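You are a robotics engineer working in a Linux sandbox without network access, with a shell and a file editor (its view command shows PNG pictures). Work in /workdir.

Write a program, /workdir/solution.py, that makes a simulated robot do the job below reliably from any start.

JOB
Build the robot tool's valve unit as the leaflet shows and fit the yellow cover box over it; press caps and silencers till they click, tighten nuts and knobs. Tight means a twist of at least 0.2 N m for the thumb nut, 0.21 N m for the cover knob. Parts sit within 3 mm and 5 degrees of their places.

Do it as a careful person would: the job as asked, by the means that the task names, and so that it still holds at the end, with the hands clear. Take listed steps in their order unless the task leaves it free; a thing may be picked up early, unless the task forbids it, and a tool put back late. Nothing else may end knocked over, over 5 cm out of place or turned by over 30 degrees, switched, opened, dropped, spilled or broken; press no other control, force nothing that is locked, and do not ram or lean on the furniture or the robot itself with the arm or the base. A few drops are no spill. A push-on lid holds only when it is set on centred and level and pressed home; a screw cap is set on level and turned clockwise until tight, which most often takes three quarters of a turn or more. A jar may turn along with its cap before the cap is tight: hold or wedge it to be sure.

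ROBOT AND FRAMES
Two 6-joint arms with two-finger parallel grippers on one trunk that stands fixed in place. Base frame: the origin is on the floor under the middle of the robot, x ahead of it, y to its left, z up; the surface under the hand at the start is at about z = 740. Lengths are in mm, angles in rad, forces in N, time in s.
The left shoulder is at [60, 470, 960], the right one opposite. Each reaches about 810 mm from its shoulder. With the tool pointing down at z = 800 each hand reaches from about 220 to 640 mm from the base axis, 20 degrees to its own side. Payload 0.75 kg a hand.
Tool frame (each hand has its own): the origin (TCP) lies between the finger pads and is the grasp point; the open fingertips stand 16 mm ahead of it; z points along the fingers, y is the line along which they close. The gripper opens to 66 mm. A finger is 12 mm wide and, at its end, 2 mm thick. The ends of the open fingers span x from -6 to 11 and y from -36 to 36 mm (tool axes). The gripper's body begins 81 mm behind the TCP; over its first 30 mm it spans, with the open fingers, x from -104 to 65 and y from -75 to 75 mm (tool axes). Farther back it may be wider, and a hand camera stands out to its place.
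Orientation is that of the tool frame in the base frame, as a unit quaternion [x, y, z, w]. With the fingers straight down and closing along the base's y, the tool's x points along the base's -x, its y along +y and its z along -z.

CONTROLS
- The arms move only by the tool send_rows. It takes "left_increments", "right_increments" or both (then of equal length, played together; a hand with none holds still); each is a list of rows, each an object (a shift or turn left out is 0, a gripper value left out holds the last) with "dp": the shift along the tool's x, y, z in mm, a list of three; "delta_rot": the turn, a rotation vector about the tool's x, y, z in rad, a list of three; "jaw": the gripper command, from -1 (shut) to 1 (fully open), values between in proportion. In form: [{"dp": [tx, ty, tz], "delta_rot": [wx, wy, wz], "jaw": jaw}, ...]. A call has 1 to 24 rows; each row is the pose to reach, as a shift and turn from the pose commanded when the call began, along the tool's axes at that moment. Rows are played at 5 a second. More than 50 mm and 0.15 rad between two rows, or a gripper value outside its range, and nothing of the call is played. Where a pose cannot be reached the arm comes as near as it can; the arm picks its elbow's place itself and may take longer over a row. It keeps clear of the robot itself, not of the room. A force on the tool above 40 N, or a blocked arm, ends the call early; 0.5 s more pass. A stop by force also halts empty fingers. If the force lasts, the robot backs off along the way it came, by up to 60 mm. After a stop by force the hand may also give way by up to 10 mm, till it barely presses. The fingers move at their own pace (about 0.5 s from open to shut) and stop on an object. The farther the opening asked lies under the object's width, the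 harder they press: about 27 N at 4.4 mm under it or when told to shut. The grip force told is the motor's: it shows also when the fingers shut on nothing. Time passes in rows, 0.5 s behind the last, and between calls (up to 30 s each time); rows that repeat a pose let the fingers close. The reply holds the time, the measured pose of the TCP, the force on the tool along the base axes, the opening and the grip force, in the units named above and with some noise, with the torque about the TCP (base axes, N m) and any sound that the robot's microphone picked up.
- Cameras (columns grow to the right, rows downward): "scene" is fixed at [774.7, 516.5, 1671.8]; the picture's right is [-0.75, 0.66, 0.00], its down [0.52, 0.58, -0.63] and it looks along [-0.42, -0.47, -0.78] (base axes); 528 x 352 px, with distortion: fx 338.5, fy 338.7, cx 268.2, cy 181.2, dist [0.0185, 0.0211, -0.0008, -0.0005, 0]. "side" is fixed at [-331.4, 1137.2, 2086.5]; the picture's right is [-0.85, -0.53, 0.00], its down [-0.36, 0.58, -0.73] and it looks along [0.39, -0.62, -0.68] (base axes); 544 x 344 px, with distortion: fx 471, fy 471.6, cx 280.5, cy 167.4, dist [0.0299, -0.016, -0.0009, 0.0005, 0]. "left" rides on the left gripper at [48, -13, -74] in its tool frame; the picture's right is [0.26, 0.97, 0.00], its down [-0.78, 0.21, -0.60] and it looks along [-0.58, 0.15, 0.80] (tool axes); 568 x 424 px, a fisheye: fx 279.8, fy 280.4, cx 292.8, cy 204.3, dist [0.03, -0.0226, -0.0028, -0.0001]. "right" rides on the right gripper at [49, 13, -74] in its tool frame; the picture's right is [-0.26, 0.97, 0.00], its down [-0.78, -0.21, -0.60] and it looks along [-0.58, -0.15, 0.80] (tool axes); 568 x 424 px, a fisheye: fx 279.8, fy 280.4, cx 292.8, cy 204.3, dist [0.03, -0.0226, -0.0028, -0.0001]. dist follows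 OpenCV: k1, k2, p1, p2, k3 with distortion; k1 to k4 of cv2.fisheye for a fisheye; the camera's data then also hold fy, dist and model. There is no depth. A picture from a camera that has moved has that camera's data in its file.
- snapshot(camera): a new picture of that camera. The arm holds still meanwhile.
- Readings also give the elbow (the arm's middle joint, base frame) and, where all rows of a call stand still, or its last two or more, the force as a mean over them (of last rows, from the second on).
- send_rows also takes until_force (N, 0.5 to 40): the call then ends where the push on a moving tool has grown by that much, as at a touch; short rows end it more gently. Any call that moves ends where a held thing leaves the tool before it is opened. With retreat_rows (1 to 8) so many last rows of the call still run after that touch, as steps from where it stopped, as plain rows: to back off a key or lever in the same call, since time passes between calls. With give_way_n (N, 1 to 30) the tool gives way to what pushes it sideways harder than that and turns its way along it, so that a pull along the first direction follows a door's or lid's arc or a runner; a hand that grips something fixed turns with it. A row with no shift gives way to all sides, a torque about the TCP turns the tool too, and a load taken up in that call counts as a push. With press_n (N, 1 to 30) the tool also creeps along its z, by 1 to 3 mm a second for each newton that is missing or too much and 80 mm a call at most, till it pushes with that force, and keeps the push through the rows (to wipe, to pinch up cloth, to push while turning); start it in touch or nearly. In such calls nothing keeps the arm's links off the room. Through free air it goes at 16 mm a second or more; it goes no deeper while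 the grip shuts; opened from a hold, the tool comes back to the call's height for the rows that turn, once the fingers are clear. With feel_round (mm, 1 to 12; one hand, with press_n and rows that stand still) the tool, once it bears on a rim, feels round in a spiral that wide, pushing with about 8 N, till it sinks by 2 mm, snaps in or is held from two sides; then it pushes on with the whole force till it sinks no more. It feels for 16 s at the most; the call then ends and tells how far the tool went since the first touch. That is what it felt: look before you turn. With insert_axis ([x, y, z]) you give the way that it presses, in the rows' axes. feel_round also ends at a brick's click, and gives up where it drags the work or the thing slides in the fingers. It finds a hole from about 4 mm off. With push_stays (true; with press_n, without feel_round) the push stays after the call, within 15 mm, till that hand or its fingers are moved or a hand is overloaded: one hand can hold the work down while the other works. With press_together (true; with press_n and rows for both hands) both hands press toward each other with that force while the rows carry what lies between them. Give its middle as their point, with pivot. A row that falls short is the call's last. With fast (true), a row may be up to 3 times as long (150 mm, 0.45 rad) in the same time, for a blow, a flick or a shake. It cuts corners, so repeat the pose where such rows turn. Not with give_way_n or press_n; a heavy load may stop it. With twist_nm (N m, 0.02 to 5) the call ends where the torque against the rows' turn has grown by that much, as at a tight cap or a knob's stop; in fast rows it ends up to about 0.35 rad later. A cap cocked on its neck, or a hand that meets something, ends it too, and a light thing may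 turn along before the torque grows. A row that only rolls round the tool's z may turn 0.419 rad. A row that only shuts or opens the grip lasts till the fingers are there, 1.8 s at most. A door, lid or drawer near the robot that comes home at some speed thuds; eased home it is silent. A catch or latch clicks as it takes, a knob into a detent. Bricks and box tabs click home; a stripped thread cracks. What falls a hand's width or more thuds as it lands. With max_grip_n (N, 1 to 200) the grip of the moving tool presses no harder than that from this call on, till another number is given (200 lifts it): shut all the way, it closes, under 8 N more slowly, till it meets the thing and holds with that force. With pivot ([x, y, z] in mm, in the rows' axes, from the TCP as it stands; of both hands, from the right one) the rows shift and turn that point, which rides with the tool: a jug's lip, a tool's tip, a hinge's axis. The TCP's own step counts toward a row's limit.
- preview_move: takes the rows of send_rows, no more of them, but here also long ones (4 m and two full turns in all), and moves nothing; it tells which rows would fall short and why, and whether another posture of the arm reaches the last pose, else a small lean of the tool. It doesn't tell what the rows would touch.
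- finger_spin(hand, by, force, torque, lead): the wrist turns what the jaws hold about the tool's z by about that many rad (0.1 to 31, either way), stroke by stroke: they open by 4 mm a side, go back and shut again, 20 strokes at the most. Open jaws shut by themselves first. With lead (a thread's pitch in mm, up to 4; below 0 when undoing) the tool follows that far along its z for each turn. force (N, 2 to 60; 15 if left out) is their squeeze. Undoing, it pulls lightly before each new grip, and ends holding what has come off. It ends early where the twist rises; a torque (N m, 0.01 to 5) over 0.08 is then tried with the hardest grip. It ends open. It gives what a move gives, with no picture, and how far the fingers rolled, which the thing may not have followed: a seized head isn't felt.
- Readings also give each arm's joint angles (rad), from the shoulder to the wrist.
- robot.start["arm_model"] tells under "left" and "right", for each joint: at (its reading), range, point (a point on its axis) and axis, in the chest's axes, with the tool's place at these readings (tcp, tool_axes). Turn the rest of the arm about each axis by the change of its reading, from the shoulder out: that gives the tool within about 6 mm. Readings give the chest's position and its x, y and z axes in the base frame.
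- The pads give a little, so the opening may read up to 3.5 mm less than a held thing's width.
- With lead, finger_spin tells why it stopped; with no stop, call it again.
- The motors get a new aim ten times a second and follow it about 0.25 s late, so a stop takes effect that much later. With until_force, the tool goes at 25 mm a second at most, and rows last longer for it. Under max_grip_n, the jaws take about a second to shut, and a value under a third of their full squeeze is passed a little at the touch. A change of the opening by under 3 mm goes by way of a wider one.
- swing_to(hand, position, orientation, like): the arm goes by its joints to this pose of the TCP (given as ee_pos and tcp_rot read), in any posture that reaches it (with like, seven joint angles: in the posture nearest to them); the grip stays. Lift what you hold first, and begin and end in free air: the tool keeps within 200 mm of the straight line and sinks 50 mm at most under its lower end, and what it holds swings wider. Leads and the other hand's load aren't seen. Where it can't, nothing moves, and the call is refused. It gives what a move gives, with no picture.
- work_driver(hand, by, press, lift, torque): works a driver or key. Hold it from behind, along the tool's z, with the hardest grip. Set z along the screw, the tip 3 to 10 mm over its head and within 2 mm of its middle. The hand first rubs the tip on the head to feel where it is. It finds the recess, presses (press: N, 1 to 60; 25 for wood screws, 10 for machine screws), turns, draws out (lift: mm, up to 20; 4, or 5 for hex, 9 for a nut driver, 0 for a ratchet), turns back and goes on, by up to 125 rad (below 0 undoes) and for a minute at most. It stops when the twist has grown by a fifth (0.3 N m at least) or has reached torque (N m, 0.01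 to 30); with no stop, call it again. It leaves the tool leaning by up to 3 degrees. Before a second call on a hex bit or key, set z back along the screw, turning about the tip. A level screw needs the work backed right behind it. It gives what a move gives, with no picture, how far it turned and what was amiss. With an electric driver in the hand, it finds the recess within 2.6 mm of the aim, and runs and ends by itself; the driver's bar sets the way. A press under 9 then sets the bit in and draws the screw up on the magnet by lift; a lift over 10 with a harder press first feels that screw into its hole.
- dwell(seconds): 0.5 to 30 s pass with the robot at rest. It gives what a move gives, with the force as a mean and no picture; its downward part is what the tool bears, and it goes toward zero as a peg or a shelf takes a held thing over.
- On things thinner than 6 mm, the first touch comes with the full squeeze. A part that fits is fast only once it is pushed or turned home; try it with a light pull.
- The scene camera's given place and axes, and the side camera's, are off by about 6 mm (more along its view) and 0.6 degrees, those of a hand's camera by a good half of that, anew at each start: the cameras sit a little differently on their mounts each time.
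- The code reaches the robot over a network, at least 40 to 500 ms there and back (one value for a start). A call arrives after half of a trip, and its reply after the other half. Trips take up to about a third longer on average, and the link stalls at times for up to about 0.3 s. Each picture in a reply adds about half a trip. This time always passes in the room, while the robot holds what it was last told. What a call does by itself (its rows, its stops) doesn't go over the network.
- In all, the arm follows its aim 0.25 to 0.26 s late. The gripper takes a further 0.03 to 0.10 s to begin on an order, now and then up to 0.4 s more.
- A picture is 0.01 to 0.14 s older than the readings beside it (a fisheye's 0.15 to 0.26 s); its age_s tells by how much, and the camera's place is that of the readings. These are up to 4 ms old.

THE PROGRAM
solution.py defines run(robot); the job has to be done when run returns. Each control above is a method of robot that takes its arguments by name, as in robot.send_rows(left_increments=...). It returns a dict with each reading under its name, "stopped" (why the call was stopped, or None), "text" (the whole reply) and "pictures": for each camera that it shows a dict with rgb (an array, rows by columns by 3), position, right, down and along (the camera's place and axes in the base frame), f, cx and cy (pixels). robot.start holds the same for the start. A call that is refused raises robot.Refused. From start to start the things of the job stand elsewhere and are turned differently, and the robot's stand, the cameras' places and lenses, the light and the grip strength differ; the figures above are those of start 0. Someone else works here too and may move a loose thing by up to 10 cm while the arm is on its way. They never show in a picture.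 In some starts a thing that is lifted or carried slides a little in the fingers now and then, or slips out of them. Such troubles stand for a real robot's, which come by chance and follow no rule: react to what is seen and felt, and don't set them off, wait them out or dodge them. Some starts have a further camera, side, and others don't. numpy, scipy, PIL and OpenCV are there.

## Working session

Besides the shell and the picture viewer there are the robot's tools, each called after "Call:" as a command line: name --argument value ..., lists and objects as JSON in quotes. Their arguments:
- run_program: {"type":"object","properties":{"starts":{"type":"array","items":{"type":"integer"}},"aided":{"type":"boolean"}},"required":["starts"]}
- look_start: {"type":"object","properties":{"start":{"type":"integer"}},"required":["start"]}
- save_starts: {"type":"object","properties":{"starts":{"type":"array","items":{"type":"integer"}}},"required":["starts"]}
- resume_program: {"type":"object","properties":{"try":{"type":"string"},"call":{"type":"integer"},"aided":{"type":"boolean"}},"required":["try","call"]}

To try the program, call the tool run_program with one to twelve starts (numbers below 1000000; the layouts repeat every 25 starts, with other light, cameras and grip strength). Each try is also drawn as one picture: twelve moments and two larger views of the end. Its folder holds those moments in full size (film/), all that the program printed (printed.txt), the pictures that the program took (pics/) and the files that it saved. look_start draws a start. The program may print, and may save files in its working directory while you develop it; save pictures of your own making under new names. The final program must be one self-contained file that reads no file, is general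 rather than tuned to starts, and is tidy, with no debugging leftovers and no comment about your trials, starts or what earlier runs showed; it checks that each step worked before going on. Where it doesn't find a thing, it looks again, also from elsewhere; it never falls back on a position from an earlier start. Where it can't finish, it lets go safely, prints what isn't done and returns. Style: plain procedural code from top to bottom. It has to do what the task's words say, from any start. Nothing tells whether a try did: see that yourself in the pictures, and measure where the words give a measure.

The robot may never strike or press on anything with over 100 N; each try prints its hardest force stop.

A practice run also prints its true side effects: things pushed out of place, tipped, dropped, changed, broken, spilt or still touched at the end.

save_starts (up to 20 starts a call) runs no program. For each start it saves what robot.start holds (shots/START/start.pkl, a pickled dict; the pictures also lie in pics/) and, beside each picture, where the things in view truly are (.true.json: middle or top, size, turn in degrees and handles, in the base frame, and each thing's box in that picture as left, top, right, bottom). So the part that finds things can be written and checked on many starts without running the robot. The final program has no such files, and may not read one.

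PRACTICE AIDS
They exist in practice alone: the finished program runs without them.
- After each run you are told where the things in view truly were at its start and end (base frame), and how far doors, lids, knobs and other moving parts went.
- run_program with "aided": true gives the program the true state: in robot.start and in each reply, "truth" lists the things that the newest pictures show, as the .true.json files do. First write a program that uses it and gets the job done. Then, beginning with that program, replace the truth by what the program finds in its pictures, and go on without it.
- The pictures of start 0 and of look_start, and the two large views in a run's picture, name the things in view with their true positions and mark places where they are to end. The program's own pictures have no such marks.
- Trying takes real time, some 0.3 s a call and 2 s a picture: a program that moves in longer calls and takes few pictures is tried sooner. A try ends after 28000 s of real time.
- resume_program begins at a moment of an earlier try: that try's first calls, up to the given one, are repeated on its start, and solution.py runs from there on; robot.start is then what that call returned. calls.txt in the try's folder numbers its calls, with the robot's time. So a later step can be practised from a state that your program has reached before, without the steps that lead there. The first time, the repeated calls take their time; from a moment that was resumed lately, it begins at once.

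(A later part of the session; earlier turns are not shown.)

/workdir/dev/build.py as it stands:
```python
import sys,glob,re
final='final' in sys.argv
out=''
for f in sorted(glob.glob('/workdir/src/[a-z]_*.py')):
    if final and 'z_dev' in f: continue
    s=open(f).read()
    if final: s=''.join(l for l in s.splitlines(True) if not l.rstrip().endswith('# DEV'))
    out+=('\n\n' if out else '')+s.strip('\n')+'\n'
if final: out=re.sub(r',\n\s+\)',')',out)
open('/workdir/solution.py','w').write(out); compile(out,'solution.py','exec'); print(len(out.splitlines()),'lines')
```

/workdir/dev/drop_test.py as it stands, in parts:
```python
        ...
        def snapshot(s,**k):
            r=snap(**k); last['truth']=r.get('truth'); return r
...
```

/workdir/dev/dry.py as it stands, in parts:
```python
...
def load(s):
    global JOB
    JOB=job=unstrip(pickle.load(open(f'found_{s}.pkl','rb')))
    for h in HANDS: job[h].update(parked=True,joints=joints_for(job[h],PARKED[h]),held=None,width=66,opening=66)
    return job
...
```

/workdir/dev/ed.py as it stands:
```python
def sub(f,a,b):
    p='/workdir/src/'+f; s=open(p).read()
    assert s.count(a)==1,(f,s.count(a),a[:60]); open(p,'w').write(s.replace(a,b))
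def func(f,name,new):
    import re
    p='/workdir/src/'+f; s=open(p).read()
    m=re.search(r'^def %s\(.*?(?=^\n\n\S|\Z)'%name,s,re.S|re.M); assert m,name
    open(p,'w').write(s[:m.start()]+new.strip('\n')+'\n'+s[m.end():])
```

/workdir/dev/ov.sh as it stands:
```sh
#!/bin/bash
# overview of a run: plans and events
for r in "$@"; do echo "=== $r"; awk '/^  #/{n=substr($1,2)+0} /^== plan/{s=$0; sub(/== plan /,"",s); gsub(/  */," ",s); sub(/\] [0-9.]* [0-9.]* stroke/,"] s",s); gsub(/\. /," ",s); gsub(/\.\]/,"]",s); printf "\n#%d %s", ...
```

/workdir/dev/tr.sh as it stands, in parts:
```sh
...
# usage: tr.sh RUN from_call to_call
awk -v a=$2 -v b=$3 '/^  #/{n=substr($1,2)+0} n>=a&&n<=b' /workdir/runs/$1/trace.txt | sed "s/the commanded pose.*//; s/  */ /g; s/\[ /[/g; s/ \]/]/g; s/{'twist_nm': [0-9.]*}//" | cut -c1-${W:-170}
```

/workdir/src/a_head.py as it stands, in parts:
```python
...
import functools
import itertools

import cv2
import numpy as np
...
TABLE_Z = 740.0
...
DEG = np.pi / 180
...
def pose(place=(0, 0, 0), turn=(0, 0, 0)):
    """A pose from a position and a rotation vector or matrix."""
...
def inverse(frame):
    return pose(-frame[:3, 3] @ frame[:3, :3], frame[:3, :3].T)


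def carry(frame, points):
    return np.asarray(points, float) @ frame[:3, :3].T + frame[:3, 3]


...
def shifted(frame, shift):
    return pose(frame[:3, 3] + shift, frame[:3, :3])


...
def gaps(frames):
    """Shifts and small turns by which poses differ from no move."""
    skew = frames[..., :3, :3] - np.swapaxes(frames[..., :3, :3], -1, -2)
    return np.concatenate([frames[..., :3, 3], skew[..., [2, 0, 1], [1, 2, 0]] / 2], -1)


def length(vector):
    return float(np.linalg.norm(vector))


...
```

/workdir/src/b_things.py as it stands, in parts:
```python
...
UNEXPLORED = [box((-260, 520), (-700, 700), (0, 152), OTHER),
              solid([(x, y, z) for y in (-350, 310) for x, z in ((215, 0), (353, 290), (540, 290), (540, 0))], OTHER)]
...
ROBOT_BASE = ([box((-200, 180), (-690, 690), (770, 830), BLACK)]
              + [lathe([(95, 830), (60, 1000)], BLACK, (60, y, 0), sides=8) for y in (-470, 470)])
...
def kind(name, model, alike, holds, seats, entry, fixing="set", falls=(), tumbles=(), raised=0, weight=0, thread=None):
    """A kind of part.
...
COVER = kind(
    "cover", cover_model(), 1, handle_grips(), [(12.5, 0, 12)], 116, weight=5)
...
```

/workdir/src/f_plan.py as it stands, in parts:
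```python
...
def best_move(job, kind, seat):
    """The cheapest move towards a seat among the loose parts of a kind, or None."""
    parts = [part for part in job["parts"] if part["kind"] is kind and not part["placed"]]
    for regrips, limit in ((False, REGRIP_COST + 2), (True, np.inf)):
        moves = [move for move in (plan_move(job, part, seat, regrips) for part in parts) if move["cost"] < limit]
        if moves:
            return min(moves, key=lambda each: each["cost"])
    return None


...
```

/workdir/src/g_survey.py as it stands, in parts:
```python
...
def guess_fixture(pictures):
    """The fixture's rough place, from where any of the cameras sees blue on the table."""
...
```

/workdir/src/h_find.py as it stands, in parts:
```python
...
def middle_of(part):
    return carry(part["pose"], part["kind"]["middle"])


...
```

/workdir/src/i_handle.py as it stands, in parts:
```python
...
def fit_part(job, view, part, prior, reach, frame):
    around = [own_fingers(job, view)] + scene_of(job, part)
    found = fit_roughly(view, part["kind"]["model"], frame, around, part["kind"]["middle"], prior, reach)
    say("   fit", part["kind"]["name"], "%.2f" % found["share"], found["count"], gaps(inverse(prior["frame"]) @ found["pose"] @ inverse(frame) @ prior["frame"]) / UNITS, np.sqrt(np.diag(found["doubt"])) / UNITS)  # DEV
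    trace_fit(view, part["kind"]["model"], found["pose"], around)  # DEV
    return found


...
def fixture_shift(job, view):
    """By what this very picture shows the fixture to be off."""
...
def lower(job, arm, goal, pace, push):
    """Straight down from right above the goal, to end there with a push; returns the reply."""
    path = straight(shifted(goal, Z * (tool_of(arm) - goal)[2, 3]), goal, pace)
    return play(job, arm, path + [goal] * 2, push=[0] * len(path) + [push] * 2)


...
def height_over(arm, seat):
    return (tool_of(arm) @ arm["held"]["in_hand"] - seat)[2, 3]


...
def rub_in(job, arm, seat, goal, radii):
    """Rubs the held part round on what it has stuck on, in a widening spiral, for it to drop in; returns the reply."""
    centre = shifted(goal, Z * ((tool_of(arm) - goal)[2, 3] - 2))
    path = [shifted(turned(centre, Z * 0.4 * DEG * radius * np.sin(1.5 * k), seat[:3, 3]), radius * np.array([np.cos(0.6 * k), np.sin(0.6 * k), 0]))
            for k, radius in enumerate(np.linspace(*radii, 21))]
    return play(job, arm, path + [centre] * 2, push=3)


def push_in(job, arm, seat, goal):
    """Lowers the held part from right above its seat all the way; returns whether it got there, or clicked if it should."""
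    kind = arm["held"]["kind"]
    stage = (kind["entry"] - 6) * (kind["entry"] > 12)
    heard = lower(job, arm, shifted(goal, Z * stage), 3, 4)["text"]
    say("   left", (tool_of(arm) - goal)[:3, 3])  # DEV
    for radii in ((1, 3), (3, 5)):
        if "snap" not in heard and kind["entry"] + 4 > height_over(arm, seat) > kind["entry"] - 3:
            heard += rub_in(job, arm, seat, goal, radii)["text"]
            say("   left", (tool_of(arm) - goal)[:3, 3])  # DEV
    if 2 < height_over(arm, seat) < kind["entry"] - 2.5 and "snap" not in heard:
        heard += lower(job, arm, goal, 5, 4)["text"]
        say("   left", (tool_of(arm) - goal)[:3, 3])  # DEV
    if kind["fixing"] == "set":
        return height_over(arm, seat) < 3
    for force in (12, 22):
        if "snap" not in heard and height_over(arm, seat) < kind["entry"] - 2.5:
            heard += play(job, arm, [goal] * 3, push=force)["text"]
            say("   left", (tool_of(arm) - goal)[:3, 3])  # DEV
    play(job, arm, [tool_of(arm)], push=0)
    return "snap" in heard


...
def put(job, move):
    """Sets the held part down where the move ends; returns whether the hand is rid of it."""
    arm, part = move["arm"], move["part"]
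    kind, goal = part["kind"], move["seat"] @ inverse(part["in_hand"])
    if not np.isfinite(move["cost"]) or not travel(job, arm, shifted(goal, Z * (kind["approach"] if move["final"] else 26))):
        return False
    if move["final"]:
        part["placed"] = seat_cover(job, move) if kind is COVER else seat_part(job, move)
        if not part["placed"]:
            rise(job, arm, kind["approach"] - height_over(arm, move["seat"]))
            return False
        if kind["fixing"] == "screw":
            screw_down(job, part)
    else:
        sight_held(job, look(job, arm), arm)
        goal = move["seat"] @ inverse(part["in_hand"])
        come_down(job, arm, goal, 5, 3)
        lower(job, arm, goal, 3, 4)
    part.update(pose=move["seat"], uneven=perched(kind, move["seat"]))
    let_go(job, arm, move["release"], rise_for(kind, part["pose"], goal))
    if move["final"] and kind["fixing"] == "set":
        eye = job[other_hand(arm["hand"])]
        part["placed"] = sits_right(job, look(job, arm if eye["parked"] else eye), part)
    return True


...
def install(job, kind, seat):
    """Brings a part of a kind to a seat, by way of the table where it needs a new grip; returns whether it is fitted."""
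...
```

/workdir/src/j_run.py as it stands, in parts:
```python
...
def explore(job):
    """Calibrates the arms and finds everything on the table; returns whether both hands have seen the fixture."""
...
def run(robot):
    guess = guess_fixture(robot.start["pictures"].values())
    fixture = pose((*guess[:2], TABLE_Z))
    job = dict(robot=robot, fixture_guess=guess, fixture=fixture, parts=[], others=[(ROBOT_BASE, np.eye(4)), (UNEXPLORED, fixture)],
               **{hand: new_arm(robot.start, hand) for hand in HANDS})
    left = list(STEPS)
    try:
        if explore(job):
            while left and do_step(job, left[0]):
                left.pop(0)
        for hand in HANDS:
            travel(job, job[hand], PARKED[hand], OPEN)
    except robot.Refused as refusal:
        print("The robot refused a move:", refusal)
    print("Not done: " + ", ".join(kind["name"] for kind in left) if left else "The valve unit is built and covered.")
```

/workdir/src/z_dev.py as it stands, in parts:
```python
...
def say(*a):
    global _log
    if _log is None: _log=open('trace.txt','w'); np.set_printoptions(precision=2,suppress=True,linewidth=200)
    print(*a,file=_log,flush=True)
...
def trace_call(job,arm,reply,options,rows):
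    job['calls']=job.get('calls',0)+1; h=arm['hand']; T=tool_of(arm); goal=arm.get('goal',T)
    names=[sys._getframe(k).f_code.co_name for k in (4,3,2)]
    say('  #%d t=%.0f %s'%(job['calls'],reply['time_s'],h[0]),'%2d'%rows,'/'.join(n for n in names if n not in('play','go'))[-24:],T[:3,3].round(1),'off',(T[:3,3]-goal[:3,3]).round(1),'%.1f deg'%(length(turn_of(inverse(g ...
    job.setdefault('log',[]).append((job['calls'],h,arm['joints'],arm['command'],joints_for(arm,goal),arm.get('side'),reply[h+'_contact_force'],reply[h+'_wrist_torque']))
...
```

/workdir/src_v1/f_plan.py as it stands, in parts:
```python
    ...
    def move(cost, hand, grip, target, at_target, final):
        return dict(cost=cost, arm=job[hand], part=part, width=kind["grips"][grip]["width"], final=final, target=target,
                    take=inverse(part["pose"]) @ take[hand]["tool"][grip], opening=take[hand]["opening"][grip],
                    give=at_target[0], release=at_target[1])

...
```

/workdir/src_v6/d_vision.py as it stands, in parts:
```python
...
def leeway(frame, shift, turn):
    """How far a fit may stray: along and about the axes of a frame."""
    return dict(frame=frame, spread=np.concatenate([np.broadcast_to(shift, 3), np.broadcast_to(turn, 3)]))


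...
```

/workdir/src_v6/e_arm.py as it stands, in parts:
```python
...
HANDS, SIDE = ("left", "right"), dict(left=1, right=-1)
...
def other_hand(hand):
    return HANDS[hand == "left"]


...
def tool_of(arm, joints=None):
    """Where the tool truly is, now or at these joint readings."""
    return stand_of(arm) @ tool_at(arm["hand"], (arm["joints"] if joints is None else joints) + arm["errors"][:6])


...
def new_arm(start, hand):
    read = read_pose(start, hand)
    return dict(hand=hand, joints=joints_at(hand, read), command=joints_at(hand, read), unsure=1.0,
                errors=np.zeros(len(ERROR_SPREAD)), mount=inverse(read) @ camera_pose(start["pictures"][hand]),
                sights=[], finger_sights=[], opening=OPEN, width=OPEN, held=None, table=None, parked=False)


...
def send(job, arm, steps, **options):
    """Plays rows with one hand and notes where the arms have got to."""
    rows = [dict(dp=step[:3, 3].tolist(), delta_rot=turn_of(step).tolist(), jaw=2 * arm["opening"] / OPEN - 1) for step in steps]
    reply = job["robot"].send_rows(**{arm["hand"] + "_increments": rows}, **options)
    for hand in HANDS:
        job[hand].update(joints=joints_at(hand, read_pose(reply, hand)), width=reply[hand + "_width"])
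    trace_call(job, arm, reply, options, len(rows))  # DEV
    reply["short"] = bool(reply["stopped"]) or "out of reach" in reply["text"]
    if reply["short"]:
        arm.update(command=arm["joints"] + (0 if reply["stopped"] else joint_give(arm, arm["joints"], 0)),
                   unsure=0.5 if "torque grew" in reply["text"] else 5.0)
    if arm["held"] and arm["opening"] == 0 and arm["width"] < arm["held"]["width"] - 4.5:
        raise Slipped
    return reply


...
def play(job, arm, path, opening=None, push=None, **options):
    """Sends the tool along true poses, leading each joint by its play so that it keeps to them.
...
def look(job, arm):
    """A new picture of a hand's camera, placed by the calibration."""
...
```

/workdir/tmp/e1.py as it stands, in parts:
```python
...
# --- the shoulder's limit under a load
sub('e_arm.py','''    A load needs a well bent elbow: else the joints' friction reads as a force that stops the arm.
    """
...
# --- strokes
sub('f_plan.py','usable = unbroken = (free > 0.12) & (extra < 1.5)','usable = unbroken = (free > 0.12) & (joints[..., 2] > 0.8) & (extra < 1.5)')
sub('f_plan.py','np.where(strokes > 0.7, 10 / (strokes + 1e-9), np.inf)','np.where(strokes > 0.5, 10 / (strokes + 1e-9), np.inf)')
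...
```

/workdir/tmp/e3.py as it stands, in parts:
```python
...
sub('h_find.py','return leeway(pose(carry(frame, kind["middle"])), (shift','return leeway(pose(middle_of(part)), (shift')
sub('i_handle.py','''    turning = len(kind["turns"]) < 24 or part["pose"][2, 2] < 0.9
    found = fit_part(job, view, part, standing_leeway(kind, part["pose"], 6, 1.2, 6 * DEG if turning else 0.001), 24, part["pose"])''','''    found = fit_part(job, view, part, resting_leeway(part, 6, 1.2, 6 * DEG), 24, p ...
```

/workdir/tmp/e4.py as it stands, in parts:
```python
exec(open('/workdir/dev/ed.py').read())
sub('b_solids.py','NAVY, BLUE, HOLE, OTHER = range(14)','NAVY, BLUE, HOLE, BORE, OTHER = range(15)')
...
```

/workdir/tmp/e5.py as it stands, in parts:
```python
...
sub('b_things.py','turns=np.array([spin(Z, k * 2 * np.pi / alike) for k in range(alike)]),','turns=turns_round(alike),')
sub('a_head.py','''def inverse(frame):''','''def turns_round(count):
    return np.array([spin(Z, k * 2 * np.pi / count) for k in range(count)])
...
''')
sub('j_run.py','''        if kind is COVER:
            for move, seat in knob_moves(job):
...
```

```bash
cd /workdir && grep -n -B4 -A3 "pop" runs/025_start40[015]/trace.txt | sed "s/the commanded pose.*//; s/  */ /g; s/\[ /[/g; s/ \]/]/g" | sed 's#runs/025_start##; s/trace.txt.[0-9]*.//' | cut -c1-220; grep -h "heard" runs/02*/trace.txt | sed 's/.*heard/heard/' | sed 's/[0-9.]\+/N/g' | sort | uniq -c | sort -rn | head
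```

```text
400/ #76 t=172 l 4 seat_part/come_down [433.6 -79.2 821.5] off [-0.1 2.3 -2.2] 0.6 deg F [-10. 16. 2.] Tz -0.01 w 14.1 g 20.8 
400/ #77 t=174 l 4 seat_part/come_down [434.2 -80.7 822.8] off [0.6 0.8 -0.9] 0.1 deg F [-8. 11. 1.] Tz 0.02 w 14.1 g 21.3 
400/ #78 t=175 l 6 push_in/lower [432.7 -80.9 811.5] off [-0.9 0.6 0.3] 0.1 deg F [-3. 2. 6.] Tz -0.01 w 14.1 g 20.9 heard: snap
400/ left [-0.95 0.6 0.27]
400/ #79 t=176 l 1 seat_part/push_in [432.8 -80.9 812.9] off [0.1 0. 1.4] 0.1 deg F [-9. 13. -2.] Tz 0.03 w 14.0 g 20.9 heard: pop
400/ #80 t=177 l 1 put/let_go/set_fingers [433.9 -81. 812.5] off [1.2 -0.1 1.] 0.4 deg F [6. -9. -1.] Tz -0.02 w 24.9 g 0.0 
400/ #81 t=179 l 4 let_go/rise [434.1 -79.8 849.] off [0.1 1.2 -0.1] 0.3 deg F [2. -2. -5.] Tz 0.03 w 24.9 g 0.1 
400/CHECKPOINT 81 cpu 50 real 363
--
401/ #78 t=196 l 7 push_in/lower [481.7 67.5 819.1] off [0.4 -0.7 9.2] 0.8 deg F [-9. 8. 21.] Tz 0.01 w 14.4 g 32.5 
401/ left [0.37 -0.75 9.2]
401/ #79 t=201 l 23 push_in/rub_in [480. 68.7 811.7] off [-1.3 0.4 -5.4] 0.7 deg F [17. -18. -10.] Tz 0.15 w 14.3 g 33.2 heard: snap
401/ left [-1.26 0.45 1.76]
401/ #80 t=202 l 1 seat_part/push_in [479.8 68.7 811.7] off [-0.2 0. 0.] 0.2 deg F [2. -3. 0.] Tz 0.09 w 14.3 g 32.9 heard: pop
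401/ #81 t=204 l 1 put/let_go/set_fingers [480.4 69. 811.9] off [0.3 0.3 0.2] 0.3 deg F [2. -3. -1.] Tz -0.04 w 24.6 g 0.1 
401/ #82 t=205 l 4 let_go/rise [479.2 69.6 844.8] off [-1.1 0.6 -3.8] 0.4 deg F [0. 2. -9.] Tz -0.15 w 24.6 g 0.0 
401/CHECKPOINT 82 cpu 52 real 386
--
405/ fixture 0.70 285 [-0.22 0.39 0.97 -0.02 -0.05 0.03] [0.59 0.24 0.34 0.11 0.14 0.1]
405/ #499 t=1090 r 4 seat_part/come_down [444.3 -0. 871.7] off [0.4 0.1 1.] 0.2 deg F [0. 1. 4.] Tz 0.08 w 15.7 g 33.7 
405/ #500 t=1092 r 6 push_in/lower [444.4 0. 859.3] off [0.5 0.2 -0.9] 0.2 deg F [-1. -2. 6.] Tz 0.0 w 15.7 g 32.4 heard: snap
405/ left [0.46 0.18 -0.92]
405/ #501 t=1093 r 1 seat_part/push_in [444.4 -0.2 859.7] off [0. -0.2 0.4] 0.1 deg F [-10. -10. -1.] Tz -0.1 w 15.7 g 32.6 heard: pop
405/ #502 t=1094 r 1 put/let_go/set_fingers [445.4 -0.1 860.8] off [1. -0.1 1.5] 0.1 deg F [1. 1. 0.] Tz 0.08 w 28.0 g 0.1 
405/ #503 t=1095 r 3 let_go/rise [447.6 -0.1 893.3] off [2.2 -0. -2.5] 0.3 deg F [3. 4. -7.] Tz -0.03 w 28.0 g 0.1 
405/== plan knob right cost 11.5 REGRIP w 29 tilt 35>35 [599. -19. 740.] [250. 130. 740.] 45.0 45.0 stroke 0
    118 heard: snap
     29 heard: thud
      5 heard: pop
      2 heard: thud, thud
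```

```bash
cd /workdir && cat > tmp/e.py <<'EOF'
exec(open('/workdir/dev/ed.py').read())
sub('a_head.py','import itertools\n','import itertools\nimport re\n')
sub('e_arm.py','''    trace_call(job, arm, reply, options, len(rows))  # DEV
''','''    trace_call(job, arm, reply, options, len(rows))  # DEV
    for sound in re.findall("snap|pop", reply["text"].partition("heard:")[2]):
        job["clicked"] = sound == "snap"
''')
func('i_handle.py','push_in','''
def push_in(job, arm, seat, goal):
    """Lowers the held part from right above its seat all the way; returns whether it got there, or clicked if it should."""
    kind, job["clicked"] = arm["held"]["kind"], False
    lower(job, arm, shifted(goal, Z * (kind["entry"] - 6) * (kind["entry"] > 12)), 3, 4)
    say("   left", (tool_of(arm) - goal)[:3, 3])  # DEV
    for radii in ((1, 3), (3, 5)):
        if not job["clicked"] and kind["entry"] + 4 > height_over(arm, seat) > kind["entry"] - 3:
            rub_in(job, arm, seat, goal, radii)
            say("   left", (tool_of(arm) - goal)[:3, 3])  # DEV
    if not job["clicked"] and 2 < height_over(arm, seat) < kind["entry"] - 2.5:
        lower(job, arm, goal, 5, 4)
        say("   left", (tool_of(arm) - goal)[:3, 3])  # DEV
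    if kind["fixing"] == "set":
        return height_over(arm, seat) < 3
    for force in (12, 22):
        if not job["clicked"] and height_over(arm, seat) < kind["entry"] - 2.5:
            play(job, arm, [goal] * 3, push=force)
            say("   left", (tool_of(arm) - goal)[:3, 3])  # DEV
    play(job, arm, [tool_of(arm)], push=4)
    return job["clicked"]
''')
sub('i_handle.py','''for it to drop in; returns the reply."""''','''for it to drop in."""''')
sub('i_handle.py','''    return play(job, arm, path + [centre] * 2, push=3)''','''    play(job, arm, path + [centre] * 2, push=3)''')
sub('i_handle.py','''to end there with a push; returns the reply."""''','''to end there with a push."""''')
sub('i_handle.py','''    return play(job, arm, path + [goal] * 2, push=[0]''','''    play(job, arm, path + [goal] * 2, push=[0]''')
sub('i_handle.py','''    if move["final"] and kind["fixing"] == "set":
''','''    if move["final"] and kind["fixing"] == "click":
        part["placed"] = job["clicked"]
    if move["final"] and kind["fixing"] == "set":
''')
sub('f_plan.py','''    """The cheapest move towards a seat among the loose parts of a kind, or None."""
    parts = [part for part in job["parts"] if part["kind"] is kind and not part["placed"]]
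''','''    """The cheapest move towards a seat among the loose parts of a kind, or None. One that lies on the seat comes first."""
    parts = [part for part in job["parts"] if part["kind"] is kind and not part["placed"]]
    parts = [part for part in parts if length((middle_of(part) - carry(job["fixture"] @ seat, kind["middle"]))[:2]) < 20] or parts
''')
sub('j_run.py','parts=[], others','parts=[], clicked=False, others')
EOF
python tmp/e.py && python dev/build.py; ls runs/025_start402 runs/025_start402/film | head -40; cat runs/025_start402/printed.txt; ls runs | tail -15; ls
```

```text
2137 lines
runs/025_start402:
c
calls.txt
film
film.png
pics
printed.txt
solution.py
trace.txt
v

runs/025_start402/film:
00_0s.png
01_52s.png
02_89s.png
03_194s.png
04_315s.png
05_449s.png
06_691s.png
07_905s.png
08_1120s.png
09_1382s.png
10_1638s.png
11_1979s.png
The valve unit is built and covered.
022_start304
023_start300
024_start316
025_start400
025_start401
025_start402
025_start405
025_start406
025_start412
025_start413
025_start416
025_start418
025_start419
025_start421
025_start422
dev
pics
runs
shots
solution.py
src
src_v1
src_v2
src_v3
src_v4
src_v5
src_v6
start0
tmp
```

```bash
cd /workdir && G="===|cover" W=330 dev/ov.sh 025_start402 025_start421 025_start419 025_start405 025_start416 025_start401 025_start413; n=$(grep -n "== plan cover" runs/025_start402/trace.txt | tail -1 | cut -d: -f1); tail -n +$n runs/025_start402/trace.txt | head -75 | sed "s/the commanded pose.*//; s/  */ /g; s/\[ /[/g; s/ \]/]/g" | cut -c1-150
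```

```text
=== 025_start402
#651 cover right cost 13.7 REGRIP w 11 tilt 0>0 [ 377 -346 740] [ 490 -230 740] s 0
#664 cover right cost 8.1 final w 11 tilt 37>37 [ 490 -230 740] [396 51 752] s 0 m6.2 m0.5
=== 025_start421
#550 cover right cost 12.9 REGRIP w 11 tilt 0>0 [ 445 -350 740] [ 270 -110 747] s 0
#566 cover left cost 6.9 final w 11 tilt 40>40 [ 270 -110 747] [443 50 752] s 0 m5.3 m1.2
=== 025_start419
#583 cover right cost 25.1 REGRIP w 11 tilt 30>30 [ 610 -315 740] [ 270 -170 740] s 0 STOP SLIPPED LOST
#609 cover right cost 20.3 REGRIP w 11 tilt 0>0 [ 534 -243 740] [ 270 -140 747] s 0
#624 cover left cost 12.3 final w 11 tilt 40>40 [ 270 -140 747] [445 100 752] s 0 STOP STOP STOP no SLIPPED STOP STOP no STOP LOST
#656 cover left cost 6.2 final w 11 tilt 39>40 [ 271 -116 746] [445 100 752] s 0 m5.2 m3.4 m1.4
=== 025_start405
#518 cover right cost 12.3 REGRIP w 11 tilt 0>0 [ 520 -324 740] [ 270 -110 747] s 0 LOST
#532 cover right cost 12.4 REGRIP w 11 tilt 0>0 [ 489 -410 740] [ 270 -110 747] s 0
#545 cover left cost 6.8 final w 11 tilt 40>40 [ 270 -110 747] [445 50 752] s 0
#548 cover left cost 6.0 final w 11 tilt 39>40 [ 279 -106 748] [445 50 752] s 0 m5.3 m2.6 m1.3
=== 025_start416
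#620 cover right cost 13.3 REGRIP w 11 tilt 0>0 [ 507 -454 740] [ 420 -290 740] s 0
#634 cover right cost 7.8 final w 11 tilt 37>37 [ 420 -290 740] [447 -0 752] s 0 LOST
#655 cover right cost 7.9 final w 11 tilt 37>37 [ 355 -300 740] [447 -0 752] s 0 m3.8 m1.5
=== 025_start401
#511 cover right cost 10.9 REGRIP w 11 tilt 0>0 [ 534 -331 740] [270 -60 747] s 0 SLIPPED STOP LOST
#533 cover right cost 10.7 REGRIP w 11 tilt 0>0 [ 540 -334 740] [270 -60 747] s 0
#547 cover left cost 4.7 final w 11 tilt 30>30 [270 -60 747] [448 97 752] s 0
#550 cover left cost 4.0 final w 11 tilt 29>30 [279 -57 747] [448 97 752] s 0 m5.9 m3.4 m0.8
=== 025_start413
#655 cover right cost 11.3 REGRIP w 11 tilt 0>0 [ 494 -292 740] [270 -40 740] s 0
#670 cover left cost 6.2 final w 11 tilt 33>33 [270 -40 740] [495 103 752] s 0 m5.8 m0.6
== plan cover right cost 8.1 final w 11 tilt 37>37 [490. -230. 740.] [396. 51. 752.] 27.0 21.0 stroke 0
 #665 t=1497 r 8 pick/travel [441.1 -360.3 1061.9] off [0.7 0.6 0.9] 0.1 deg F [11. 2. 4.] Tz 0.15 w 66.0 g 0.0 
 #666 picture 108 right
 fit cover 0.92 213 [-0.07 -0.51 -0.01 0. 0. 0.19] [0.41 0.72 0.55 0.25 0.22 0.2]
 support 2.83 13572.0
 #667 t=1503 r 24 pick/come_down [489.3 -229. 986.6] off [0.1 1.1 79.7] 0.5 deg F [1. 2. 6.] Tz 0.07 w 27.0 g 0.0 
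 #668 t=1505 r 8 pick/come_down [489.3 -230.7 908.8] off [0.1 -0.5 1.8] 0.4 deg F [1. 1. 6.] Tz 0.14 w 27.0 g 0.1 
 #669 t=1507 r 4 make_move/pick [488.3 -228.2 885.9] off [-0.9 2. -0.1] 0.4 deg F [2. 1. 5.] Tz 0.17 w 27.0 g 0.0 
 #670 t=1508 r 1 make_move/pick [488.6 -229.4 885.1] off [-0.6 0.8 -0.9] 0.3 deg F [7. 4. -4.] Tz -0.12 w 27.0 g 0.0 
 #671 t=1509 r 1 ke_move/pick/set_fingers [488.2 -229.6 884.8] off [-1. 0.6 -1.2] 0.2 deg F [6. 3. 0.] Tz -0.1 w 11.4 g 33.0 
 #672 t=1510 r 3 pick/rise [487.7 -228.1 912.] off [-0.5 1.5 -2.8] 0.5 deg F [2. 1. -16.] Tz -0.14 w 11.4 g 32.2 
 #673 t=1515 r 20 put/travel [393.4 53.4 1052.5] off [-2.3 1.6 5.6] 0.7 deg F [-12. -16. -10.] Tz 0.01 w 11.4 g 32.8 
 #674 picture 109 right
 fit cover 0.53 110 [0.92 -0.37 1.69 1.69 -0.57 -1.01] [0.28 0.21 0.32 0.21 0.23 0.24]
 fit cover 0.76 161 [2.32 -1.28 4.38 -0.38 -0.55 0.32] [0.18 0.15 0.18 0.12 0.15 0.14]
 #675 t=1520 l 15 <genexpr>/travel [221.4 237.8 956.1] off [1.3 0.8 1.6] 0.3 deg F [5. -7. 2.] Tz 0.11 w 65.8 g 0.1 
 #676 picture 110 left
 fit cover 0.85 236 [-0.54 0.17 -0.1 -0.11 0.16 -0.04] [0.38 0.42 0.29 0.18 0.13 0.24]
 fixture 0.76 477 [0.48 -0.05 -0.51 -0.01 -0.01 0.02] [0.98 0.8 1.07 0.15 0.18 0.13]
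 miss 6.2 height 152.1
 #677 t=1525 r 17 seat_cover/come_down [395.3 49.8 923.5] off [1.4 -1.1 1.5] 0.2 deg F [1. 2. 1.] Tz 0.08 w 11.4 g 33.0 
 #678 t=1526 r 4 seat_cover/come_down [395.6 50.9 922.5] off [1.7 -0. 0.5] 0.4 deg F [1. 0. 1.] Tz 0.08 w 11.4 g 33.1 
 #679 t=1528 r 4 seat_cover/come_down [394.6 51.1 921.4] off [0.7 0.2 -0.6] 0.2 deg F [1. 2. 1.] Tz 0.09 w 11.4 g 33.0 
 #680 t=1529 r 4 seat_cover/come_down [394.9 51.1 920.3] off [1. 0.2 -1.7] 0.1 deg F [-4. -4. -1.] Tz -0.04 w 11.4 g 32.5 
 #681 t=1531 r 4 seat_cover/come_down [394.9 50.8 918.9] off [1. -0.1 -3.1] 0.1 deg F [3. 4. -1.] Tz 0.05 w 11.4 g 33.1 
 #682 picture 111 left
 fit cover 0.87 281 [-1.18 1.34 -0.4 -0.2 0.05 -0.1] [0.47 0.43 0.31 0.19 0.2 0.23]
 fixture 0.81 286 [0.08 0.02 -0.33 -0.07 0.02 0.03] [1.09 0.9 1.22 0.17 0.2 0.14]
 miss 0.5 height 17.9
 #683 t=1533 r 4 seat_cover/come_down [395.1 50.2 919.7] off [0.3 -0.4 -2.3] 0.4 deg F [2. 5. -1.] Tz 0.07 w 11.4 g 33.2 
 #684 t=1534 r 4 seat_cover/come_down [395.1 50.1 920.] off [0.3 -0.5 -2.] 0.3 deg F [3. 5. -1.] Tz 0.08 w 11.4 g 33.7 
 #685 t=1536 r 4 seat_cover/come_down [394.4 51. 920.8] off [-0.4 0.4 -1.2] 0.3 deg F [2. 4. -1.] Tz 0.09 w 11.4 g 33.0 
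 #686 t=1538 r 9 seat_cover/lower [395. 49.5 901.5] off [0.2 -1.1 0.5] 0.2 deg F [1. 3. 7.] Tz -0.12 w 11.4 g 33.0 
 #687 picture 112 left
 fit cover 0.80 259 [-1.16 0.91 -0.29 -0.11 -0.01 -0.07] [0.57 0.45 0.35 0.22 0.24 0.25]
 fixture 0.91 247 [0.06 -0.03 -0.29 -0.04 0. 0.03] [1.1 0.95 1.2 0.18 0.2 0.15]
 height 0.5
 #688 t=1540 r 1 put/let_go/set_fingers [394.3 47.5 897.6] off [-0.4 -3.1 -3.4] 0.7 deg F [1. -0. 3.] Tz -0.03 w 21.2 g 0.1 
 #689 t=1542 r 3 let_go/rise [393.2 47. 928.7] off [-1.2 -0.5 -3.9] 0.8 deg F [4. 6. -4.] Tz 0.05 w 21.2 g 0.1 
 #690 picture 113 left
 fixture 0.92 249 [0.09 0.01 -0.27 -0.03 -0. 0.02] [1.1 0.96 1.2 0.18 0.2 0.15]
 fit cover 0.82 262 [0.4 -1.05 0.55 -0.02 0.07 -0.] [0.44 0.4 0.4 0.24 0.28 0.23]
CHECKPOINT 690 cpu 192 real 2199
== plan knob left cost 2.5 final w 29 tilt 0>0 [230. -55. 740.] [426. 146. 860.] 45.0 39.0 stroke 315
 #691 t=1551 r 24 travel/travel [325.1 -478. 1013.] off [35.1 22. 3.] 8.7 deg F [9. 0. 2.] Tz 0.02 w 21.2 g 0.0 
 #692 t=1553 r 3 travel/travel [289.1 -501. 1010.6] off [-0.9 -1. 0.6] 0.6 deg F [9. -1. 3.] Tz 0.01 w 21.2 g 0.0 
 #693 t=1558 l 24 pick/travel [230.4 -53.5 816.1] off [0.7 1.1 19.6] 0.5 deg F [-7. 19. 1.] Tz -0.01 w 65.8 g 0.1 
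 #694 t=1559 l 2 pick/travel [230.3 -53.6 793.3] off [0.6 1. -3.2] 0.1 deg F [1. -4. 4.] Tz -0.02 w 65.8 g 0.1 
 #695 picture 114 left
 fit knob 0.85 39 [0.18 0.48 0.14 0.01 -0.02 -0.99] [0.41 0.17 0.88 0.4 0.4 2.24]
 support 2.61 3978.0
 #696 t=1562 l 5 pick/come_down [230.1 -52.7 781.3] off [0.3 1.3 -1.3] 0.6 deg F [0. 0. 5.] Tz 0.05 w 44.7 g 0.1 
 #697 t=1563 l 3 make_move/pick [229.5 -54.3 762.] off [-0.4 -0.2 0.3] 0.3 deg F [1. -1. 4.] Tz -0.01 w 44.7 g 0.1 
 #698 t=1564 l 1 ke_move/pick/set_fingers [229.5 -54. 761.6] off [-0.4 0.1 -0.1] 0.3 deg F [-0. 2. 6.] Tz 0.03 w 27.6 g 33.1 
 #699 t=1565 l 3 pick/rise [228.7 -53.1 787.8] off [-0.7 0.9 -3.8] 0.5 deg F [1. -1. -9.] Tz -0.03 w 27.6 g 33.2 
 #700 t=1571 l 24 put/travel [309.2 -2. 970.] off [-116.9 -148.8 57.6] 158.2 deg F [14. -26. 5.] Tz -0.03 w 27.6 g 32.6 
 #701 t=1577 l 24 put/travel [404.5 106.2 970.3] off [-21.6 -40.6 57.9] 50.5 deg F [16. -16. 2.] Tz 0.01 w 27.3 g 32.5 
 #702 t=1580 l 13 put/travel [426.3 146.4 913.5] off [0.2 -0.4 1.1] 0.1 deg F [2. -2. 5.] Tz -0.04 w 27.3 g 32.4 
 #703 t=1581 l 2 put/seat_part [425.5 146.5 900.9] off [-0.6 -0.3 0.2] 0.2 deg F [2. -2. 6.] Tz -0.04 w 27.3 g 32.7 
 #704 picture 115 left
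 fit knob 0.89 39 [-0.83 -0.15 -0.66 -0.06 1.42 -0.02] [0.35 0.19 0.56 1.06 1.46 1.08]
 fixture 0.32 10 [0.58 -0.02 0.06 -0. -0.03 -0.01] [1.15 2.3 2.47 0.29 0.27 0.29]
 #705 t=1583 l 4 seat_part/come_down [426.2 145.3 891.5] off [-0.3 -0.5 -0.] 0.4 deg F [3. -2. 4.] Tz 0.04 w 27.3 g 32.9 
 #706 t=1585 l 4 start_thread/lower [426.3 145.7 889.1] off [-0.2 -0.1 3.1] 0.4 deg F [5. -5. 17.] Tz -0.02 w 27.2 g 32.7 
 left [-0.22 -0.09 7.41]
 #707 t=1590 l 24 start_thread/stroke [424.9 147.1 888.5] off [-2. 1. -0.6] 150.9 deg F [9. -8. -0.] Tz -0.02 w 27.2 g 32.3 {'twist_nm': 0.27} 
 #708 t=1595 l 22 start_thread/stroke [426.4 146.1 888.1] off [-0.5 -0. -1.] 0.2 deg F [-11. 9. 2.] Tz 0.08 w 27.2 g 32.9 {'twist_nm': 0.27} 
 rolled 0.3 narrower 0.0 False
 #709 t=1597 l 3 start_thread/is_fast [426.1 146.1 888.3] off [-0.3 -0. -2.8] 0.3 deg F [-2. 2. -25.] Tz 0.0 w 27.2 g 32.9 
 pulled up by 0.2 with 25
 #710 t=1598 l 1 seat_part/start_thread [426.4 146.1 888.1] off [0.3 0. -0.2] 0.2 deg F [8. -7. 2.] Tz -0.08 w 27.2 g 33.3 
 #711 t=1599 l 1 t/screw_down/set_fingers [426.4 145.8 888.] off [0.3 -0.3 -0.3] 0.2 deg F [9. -8. 0.] Tz -0.03 w 39.2 g 0.0 
 #712 t=1603 l 17 screw_down/turn_back [425.9 147.1 890.5] off [-0.3 0.7 -1.7] 0.3 deg F [12. -11. -2.] Tz 0.04 w 39.2 g 0.1 {'fast': True} 
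 #713 t=1605 l 4 screw_down/come_down [424.9 144.9 889.4] off [-1.4 -1.5 1.2] 0.5 deg F [2. -2. 5.] Tz -0.01 w 39.2 g 0.0 
 #714 t=1606 l 4 screw_down/come_down [426.6 146.3 887.7] off [0.3 -0.1 -0.5] 0.2 deg F [-1. 0. 4.] Tz 0.05 w 39.2 g 0.1 
```

```bash
cd /workdir && python - <<'EOF'
import json,glob
f=sorted(glob.glob('shots/2/pics/*.true.json'))
print(f)
t=json.load(open(f[0]))
print(json.dumps(t)[:2500])
EOF
for r in runs/025_*; do echo -n "$r: "; grep -A400 "== plan cover.*final" $r/trace.txt | grep -B3 -m1 CHECKPOINT | grep "fit cover" | tail -1; done
```

```text
['shots/2/pics/000_left.true.json', 'shots/2/pics/000_right.true.json', 'shots/2/pics/000_scene.true.json', 'shots/2/pics/000_side.true.json']
{"time_s": 0.0, "things": [{"name": "air valve", "centre": [504.0, 524.0, 774.0], "size": [22.0, 54.0, 68.0], "yaw": 139.0, "tilt": 0, "foot_top_z": [740.0, 808.0]}, {"name": "solenoid coil", "centre": [674.0, 412.0, 752.0], "size": [26.0, 26.0, 24.0], "yaw": -154.0, "tilt": 0, "foot_top_z": [740.0, 764.0], "box": [323, 244, 335, 260]}, {"name": "air valve", "centre": [585.0, 309.0, 774.0], "size": [22.0, 54.0, 68.0], "yaw": -48.0, "tilt": 0, "foot_top_z": [740.0, 808.0], "box": [288, 202, 308, 239]}, {"name": "solenoid coil", "centre": [353.0, 312.0, 752.0], "size": [26.0, 26.0, 24.0], "yaw": -48.0, "tilt": 0, "foot_top_z": [740.0, 764.0], "box": [336, 97, 355, 119]}, {"name": "air valve", "centre": [581.0, 118.0, 774.0], "size": [22.0, 54.0, 68.0], "yaw": -173.0, "tilt": 0, "foot_top_z": [740.0, 808.0], "box": [188, 183, 218, 209]}, {"name": "solenoid coil", "centre": [680.0, 324.0, 752.0], "size": [26.0, 26.0, 24.0], "yaw": 166.0, "tilt": 0, "foot_top_z": [740.0, 764.0], "box": [285, 239, 297, 254]}, {"name": "blanking block", "centre": [414.0, 248.0, 758.0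], "size": [22.0, 54.0, 36.0], "yaw": -13.0, "tilt": 0, "foot_top_z": [740.0, 776.0], "box": [277, 116, 313, 148]}, {"name": "clamp bar", "centre": [240.0, 310.0, 756.0], "size": [172.0, 18.0, 8.0], "yaw": -90.0, "tilt": 0, "foot_top_z": [752.0, 760.0], "box": [314, 16, 425, 71]}, {"name": "yellow cover", "centre": [376.0, -347.0, 815.0], "size": [230.0, 150.0, 150.0], "yaw": 148.0, "tilt": 0, "foot_top_z": [740.0, 890.0], "handles": [[376.0, -347.0, 882.0]], "box": [-16, -41, 94, 127]}, {"name": "coil cap", "centre": [572.0, 202.0, 746.0], "size": [18.0, 18.0, 12.0], "yaw": -73.0, "tilt": 0, "foot_top_z": [740.0, 752.0], "box": [243, 189, 253, 199]}, {"name": "coil cap", "centre": [291.0, 389.0, 746.0], "size": [18.0, 18.0, 12.0], "yaw": 144.0, "tilt": 0, "foot_top_z": [740.0, 752.0], "box": [394, 83, 407, 96]}, {"name": "coil cap", "centre": [224.0, 181.0, 746.0], "size": [18.0, 18.0, 12.0], "yaw": -161.0, "tilt": 0, "foot_top_z": [740.0, 752.0], "box": [284, -3, 297, 8]}, {"name": "thumb nut", "centre": [525.0, 74.0, 747.0], "size": [26.0, 26.0, 15.0], "yaw": -132.0, "tilt": 0, "foot_top_z": [740.0, 755.0]}, {"name": "exhaust silencer", "centre": [524.0, -4.0, 759.0], "size": [18.0, 18.0, 37.0], "yaw": -179.0, "tilt": 0, "foot_top_z": [740.0, 777.0]}, {"name": "cover knob", "centre": [228.0, -56.0, 749.0], "size": [30.0, 30.0, 18.0], "yaw": 20.0, "tilt": 0, "foot_top_z": [740.0, 758.0], "box": [123
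runs/025_start400:    fit cover 0.79 217 [-1.    0.88 -0.03 -0.13  0.22 -0.06] [0.53 0.55 0.53 0.3  0.35 0.27]
runs/025_start401:    fit cover 0.76 247 [-0.98  0.65 -0.25  0.09  0.25 -0.25] [0.4  0.48 0.37 0.28 0.26 0.22]
runs/025_start402:    fit cover 0.82 262 [ 0.4  -1.05  0.55 -0.02  0.07 -0.  ] [0.44 0.4  0.4  0.24 0.28 0.23]
runs/025_start405:    fit cover 0.73 237 [-1.56  0.44 -0.2   0.13  0.32 -0.33] [0.44 0.49 0.42 0.29 0.3  0.25]
runs/025_start406:    fit cover 0.78 252 [-0.98  0.34 -0.06 -0.    0.2  -0.03] [0.36 0.46 0.33 0.21 0.23 0.2 ]
runs/025_start412:    fit cover 0.80 224 [-0.82  0.15 -0.06  0.1   0.27 -0.62] [0.5  0.59 0.48 0.33 0.31 0.26]
runs/025_start413:    fit cover 0.77 235 [-0.91  0.03  0.06  0.07  0.27 -0.09] [0.41 0.47 0.39 0.26 0.24 0.21]
runs/025_start416:    fit cover 0.85 280 [-0.61 -0.31  0.07  0.06  0.05  0.08] [0.37 0.33 0.31 0.19 0.22 0.2 ]
runs/025_start418:    fit cover 0.78 276 [-0.47  0.72  0.01 -0.07  0.11 -0.09] [0.29 0.35 0.28 0.21 0.2  0.17]
runs/025_start419:    fit cover 0.80 218 [-1.12 -0.1   0.04  0.16  0.22 -0.59] [0.54 0.61 0.48 0.31 0.32 0.3 ]
runs/025_start421:    fit cover 0.78 212 [-1.84  0.48 -0.18  0.09  0.22 -0.06] [0.56 0.61 0.49 0.29 0.33 0.28]
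runs/025_start422:    fit cover 0.73 233 [-1.45  0.8   0.01 -0.01  0.39 -0.26] [0.39 0.47 0.4  0.3  0.28 0.24]
```

View /workdir/runs/025_start402/film.png

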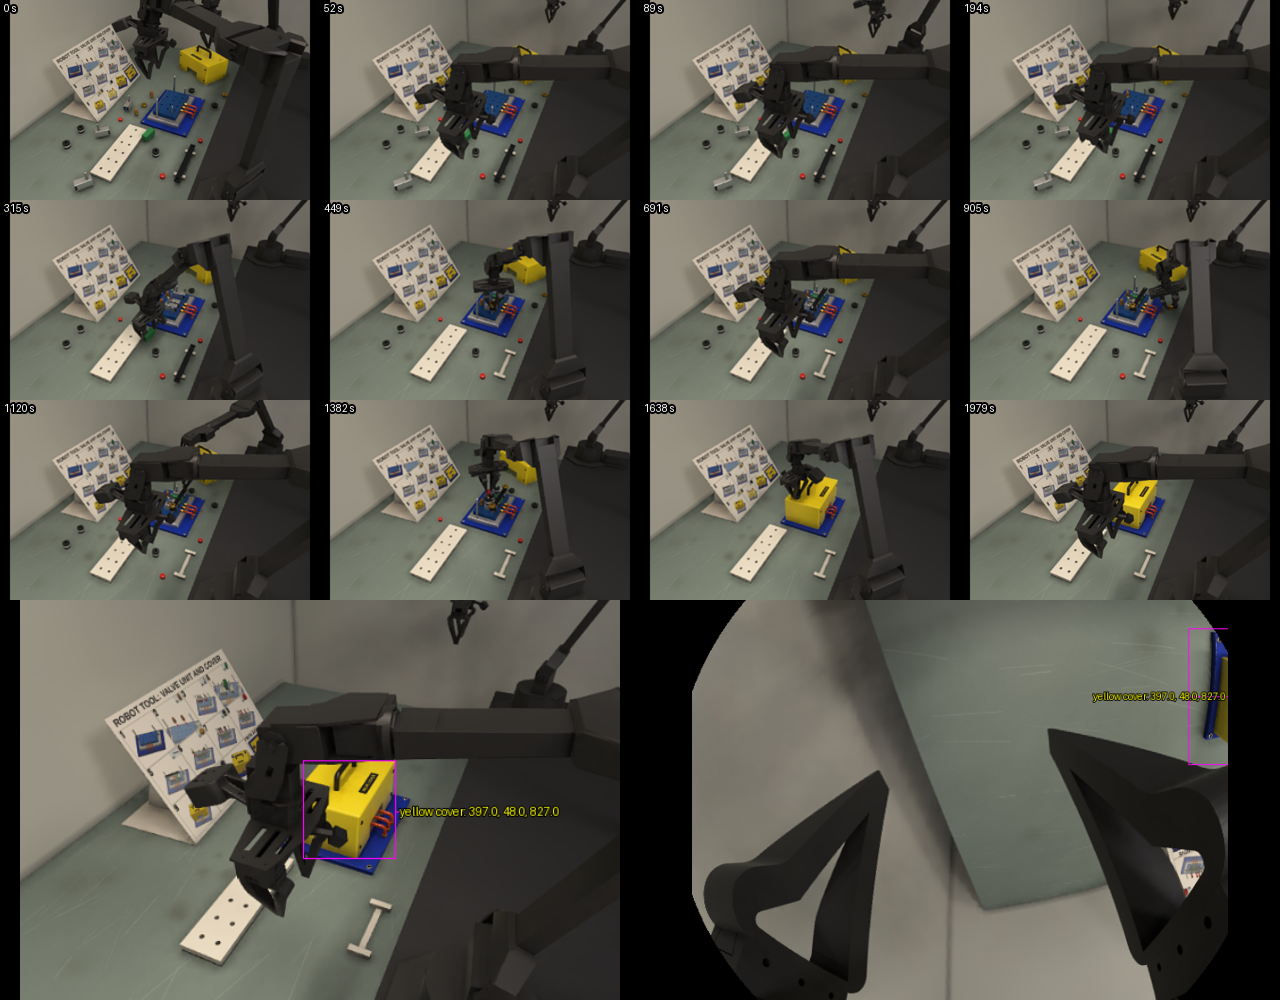

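```bash
cd /workdir && cat dev/build_with.sh; cat > tmp/x_play.py <<'EOF'
_seat_cover=seat_cover
def seat_cover(job, move):
    ok=_seat_cover(job, move)
    arm=move['arm']; eye=job[other_hand(arm['hand'])]; home=tool_of(arm)
    def show(tag):
        r=job['robot'].snapshot(camera='scene')
        t=[t for t in r['truth'] if t['name']=='yellow cover'] if isinstance(r['truth'],list) else r['truth']
        view=look(job,eye); shift=fixture_shift(job,view); seat=shift@job['fixture']@COVER['seats'][0]
        prior=leeway(pose(carry(seat,COVER['middle'])),4,5*DEG); f=fit_part(job,view,move['part'],prior,24,seat)
        print(tag,[(e['centre'],e['yaw'],e['tilt']) for e in t],'seen',(gaps(inverse(prior['frame'])@f['pose']@inverse(seat)@prior['frame'])/UNITS).round(1),'tool',(tool_of(arm)-home)[:3,3].round(1))
    show('seated')
    for a in range(0,360,45):
        play(job,arm,[shifted(home,7*np.array([np.cos(a*DEG),np.sin(a*DEG),0]))]*3,push=1)
        show('push %d'%a)
    play(job,arm,[home]*3,push=1)
    return ok
def run(robot):
    guess = guess_fixture(robot.start["pictures"].values())
    fixture = pose((*guess[:2], TABLE_Z))
    job = dict(robot=robot, fixture_guess=guess, fixture=fixture, parts=[], clicked=False, others=[(ROBOT_BASE, np.eye(4)), (UNEXPLORED, fixture)],
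               **{hand: new_arm(robot.start, hand) for hand in HANDS})
    explore(job)
    print(install(job,COVER,COVER['seats'][0]))
EOF
dev/build_with.sh tmp/x_play.py
```

```text
#!/bin/bash
cd /workdir; python dev/build.py; cat $1 >> solution.py
2137 lines
```

Call:
run_program --starts '[402]' --aided true

```text
start 402: the program ran to its end; ended at 207 s after 109 calls; force stops 0; side effects: none; picture: runs/026_start402/film.png
truly, at the start (base frame, mm): air valve middle [504.0, 524.0, 774.0], turned 139.0 degrees; solenoid coil middle [674.0, 412.0, 752.0], turned -154.0 degrees; air valve middle [585.0, 309.0, 774.0], turned -48.0 degrees; solenoid coil middle [353.0, 312.0, 752.0], turned -48.0 degrees; air valve middle [581.0, 118.0, 774.0], turned -173.0 degrees; solenoid coil middle [680.0, 324.0, 752.0], turned 166.0 degrees; blanking block middle [414.0, 248.0, 758.0], turned -13.0 degrees; clamp bar middle [240.0, 310.0, 756.0], turned -90.0 degrees; yellow cover middle [376.0, -347.0, 815.0], turned 148.0 degrees; coil cap middle [572.0, 202.0, 746.0], turned -73.0 degrees; coil cap middle [291.0, 389.0, 746.0], turned 144.0 degrees; coil cap middle [224.0, 181.0, 746.0], turned -161.0 degrees; thumb nut middle [525.0, 74.0, 747.0], turned -132.0 degrees; exhaust silencer middle [524.0, -4.0, 759.0], turned -179.0 degrees; cover knob middle [228.0, -56.0, 749.0], turned 20.0 degrees; thumb nut middle [205.0, -161.0, 747.0], turned -166.0 degrees
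truly, at the end (base frame, mm): air valve middle [504.0, 524.0, 774.0], turned 139.0 degrees; solenoid coil middle [674.0, 412.0, 752.0], turned -154.0 degrees; air valve middle [585.0, 309.0, 774.0], turned -48.0 degrees; solenoid coil middle [353.0, 312.0, 752.0], turned -48.0 degrees; air valve middle [581.0, 118.0, 774.0], turned -173.0 degrees; solenoid coil middle [680.0, 324.0, 752.0], turned 166.0 degrees; blanking block middle [414.0, 248.0, 758.0], turned -13.0 degrees; clamp bar middle [240.0, 310.0, 756.0], turned -90.0 degrees; yellow cover middle [396.0, 49.0, 827.0], turned -90.0 degrees; coil cap middle [572.0, 202.0, 746.0], turned -73.0 degrees; coil cap middle [291.0, 389.0, 746.0], turned 144.0 degrees; coil cap middle [224.0, 181.0, 746.0], turned -161.0 degrees; thumb nut middle [525.0, 74.0, 747.0], turned -132.0 degrees; exhaust silencer middle [524.0, -4.0, 759.0], turned -179.0 degrees; cover knob middle [228.0, -56.0, 749.0], turned 20.0 degrees; thumb nut middle [205.0, -161.0, 747.0], turned -166.0 degrees
seated [([396.0, 48.0, 827.0], -90.0, 0)] seen [ 0.1 -0.7  0.5  0.   0.1 -0. ] tool [0. 0. 0.]
push 0 [([397.0, 50.0, 827.0], -90.0, 0)] seen [0.4 0.6 0.8 0.  0.2 0.1] tool [0.4 1.3 0.1]
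push 45 [([397.0, 52.0, 827.0], -90.0, 0)] seen [ 0.6  2.6  0.6 -0.   0.1  0. ] tool [0.7 3.5 0. ]
push 90 [([397.0, 52.0, 827.0], -90.0, 0)] seen [ 0.6  2.5  0.4 -0.1  0.1 -0. ] tool [ 0.8  3.6 -0.1]
push 135 [([395.0, 51.0, 827.0], -90.0, 0)] seen [-0.9  2.   0.5 -0.   0.1 -0.1] tool [-1.2  3.1 -0.4]
push 180 [([393.0, 48.0, 827.0], -90.0, 0)] seen [-3.  -1.   0.6  0.   0.1  0.1] tool [-3.3 -0.2  0.1]
push 225 [([393.0, 48.0, 827.0], -90.0, 0)] seen [-3.1 -1.   0.7  0.   0.1  0.1] tool [-3.6 -0.6  0.1]
push 270 [([393.0, 48.0, 827.0], -90.0, 0)] seen [-3.1 -1.   0.7  0.1  0.   0.1] tool [-3.6 -0.7  0.6]
push 315 [([395.0, 48.0, 828.0], -90.0, 0)] seen [-1.6 -0.9  1.2  0.3  0.1  0.4] tool [-2.  -1.5  1.3]
True
```

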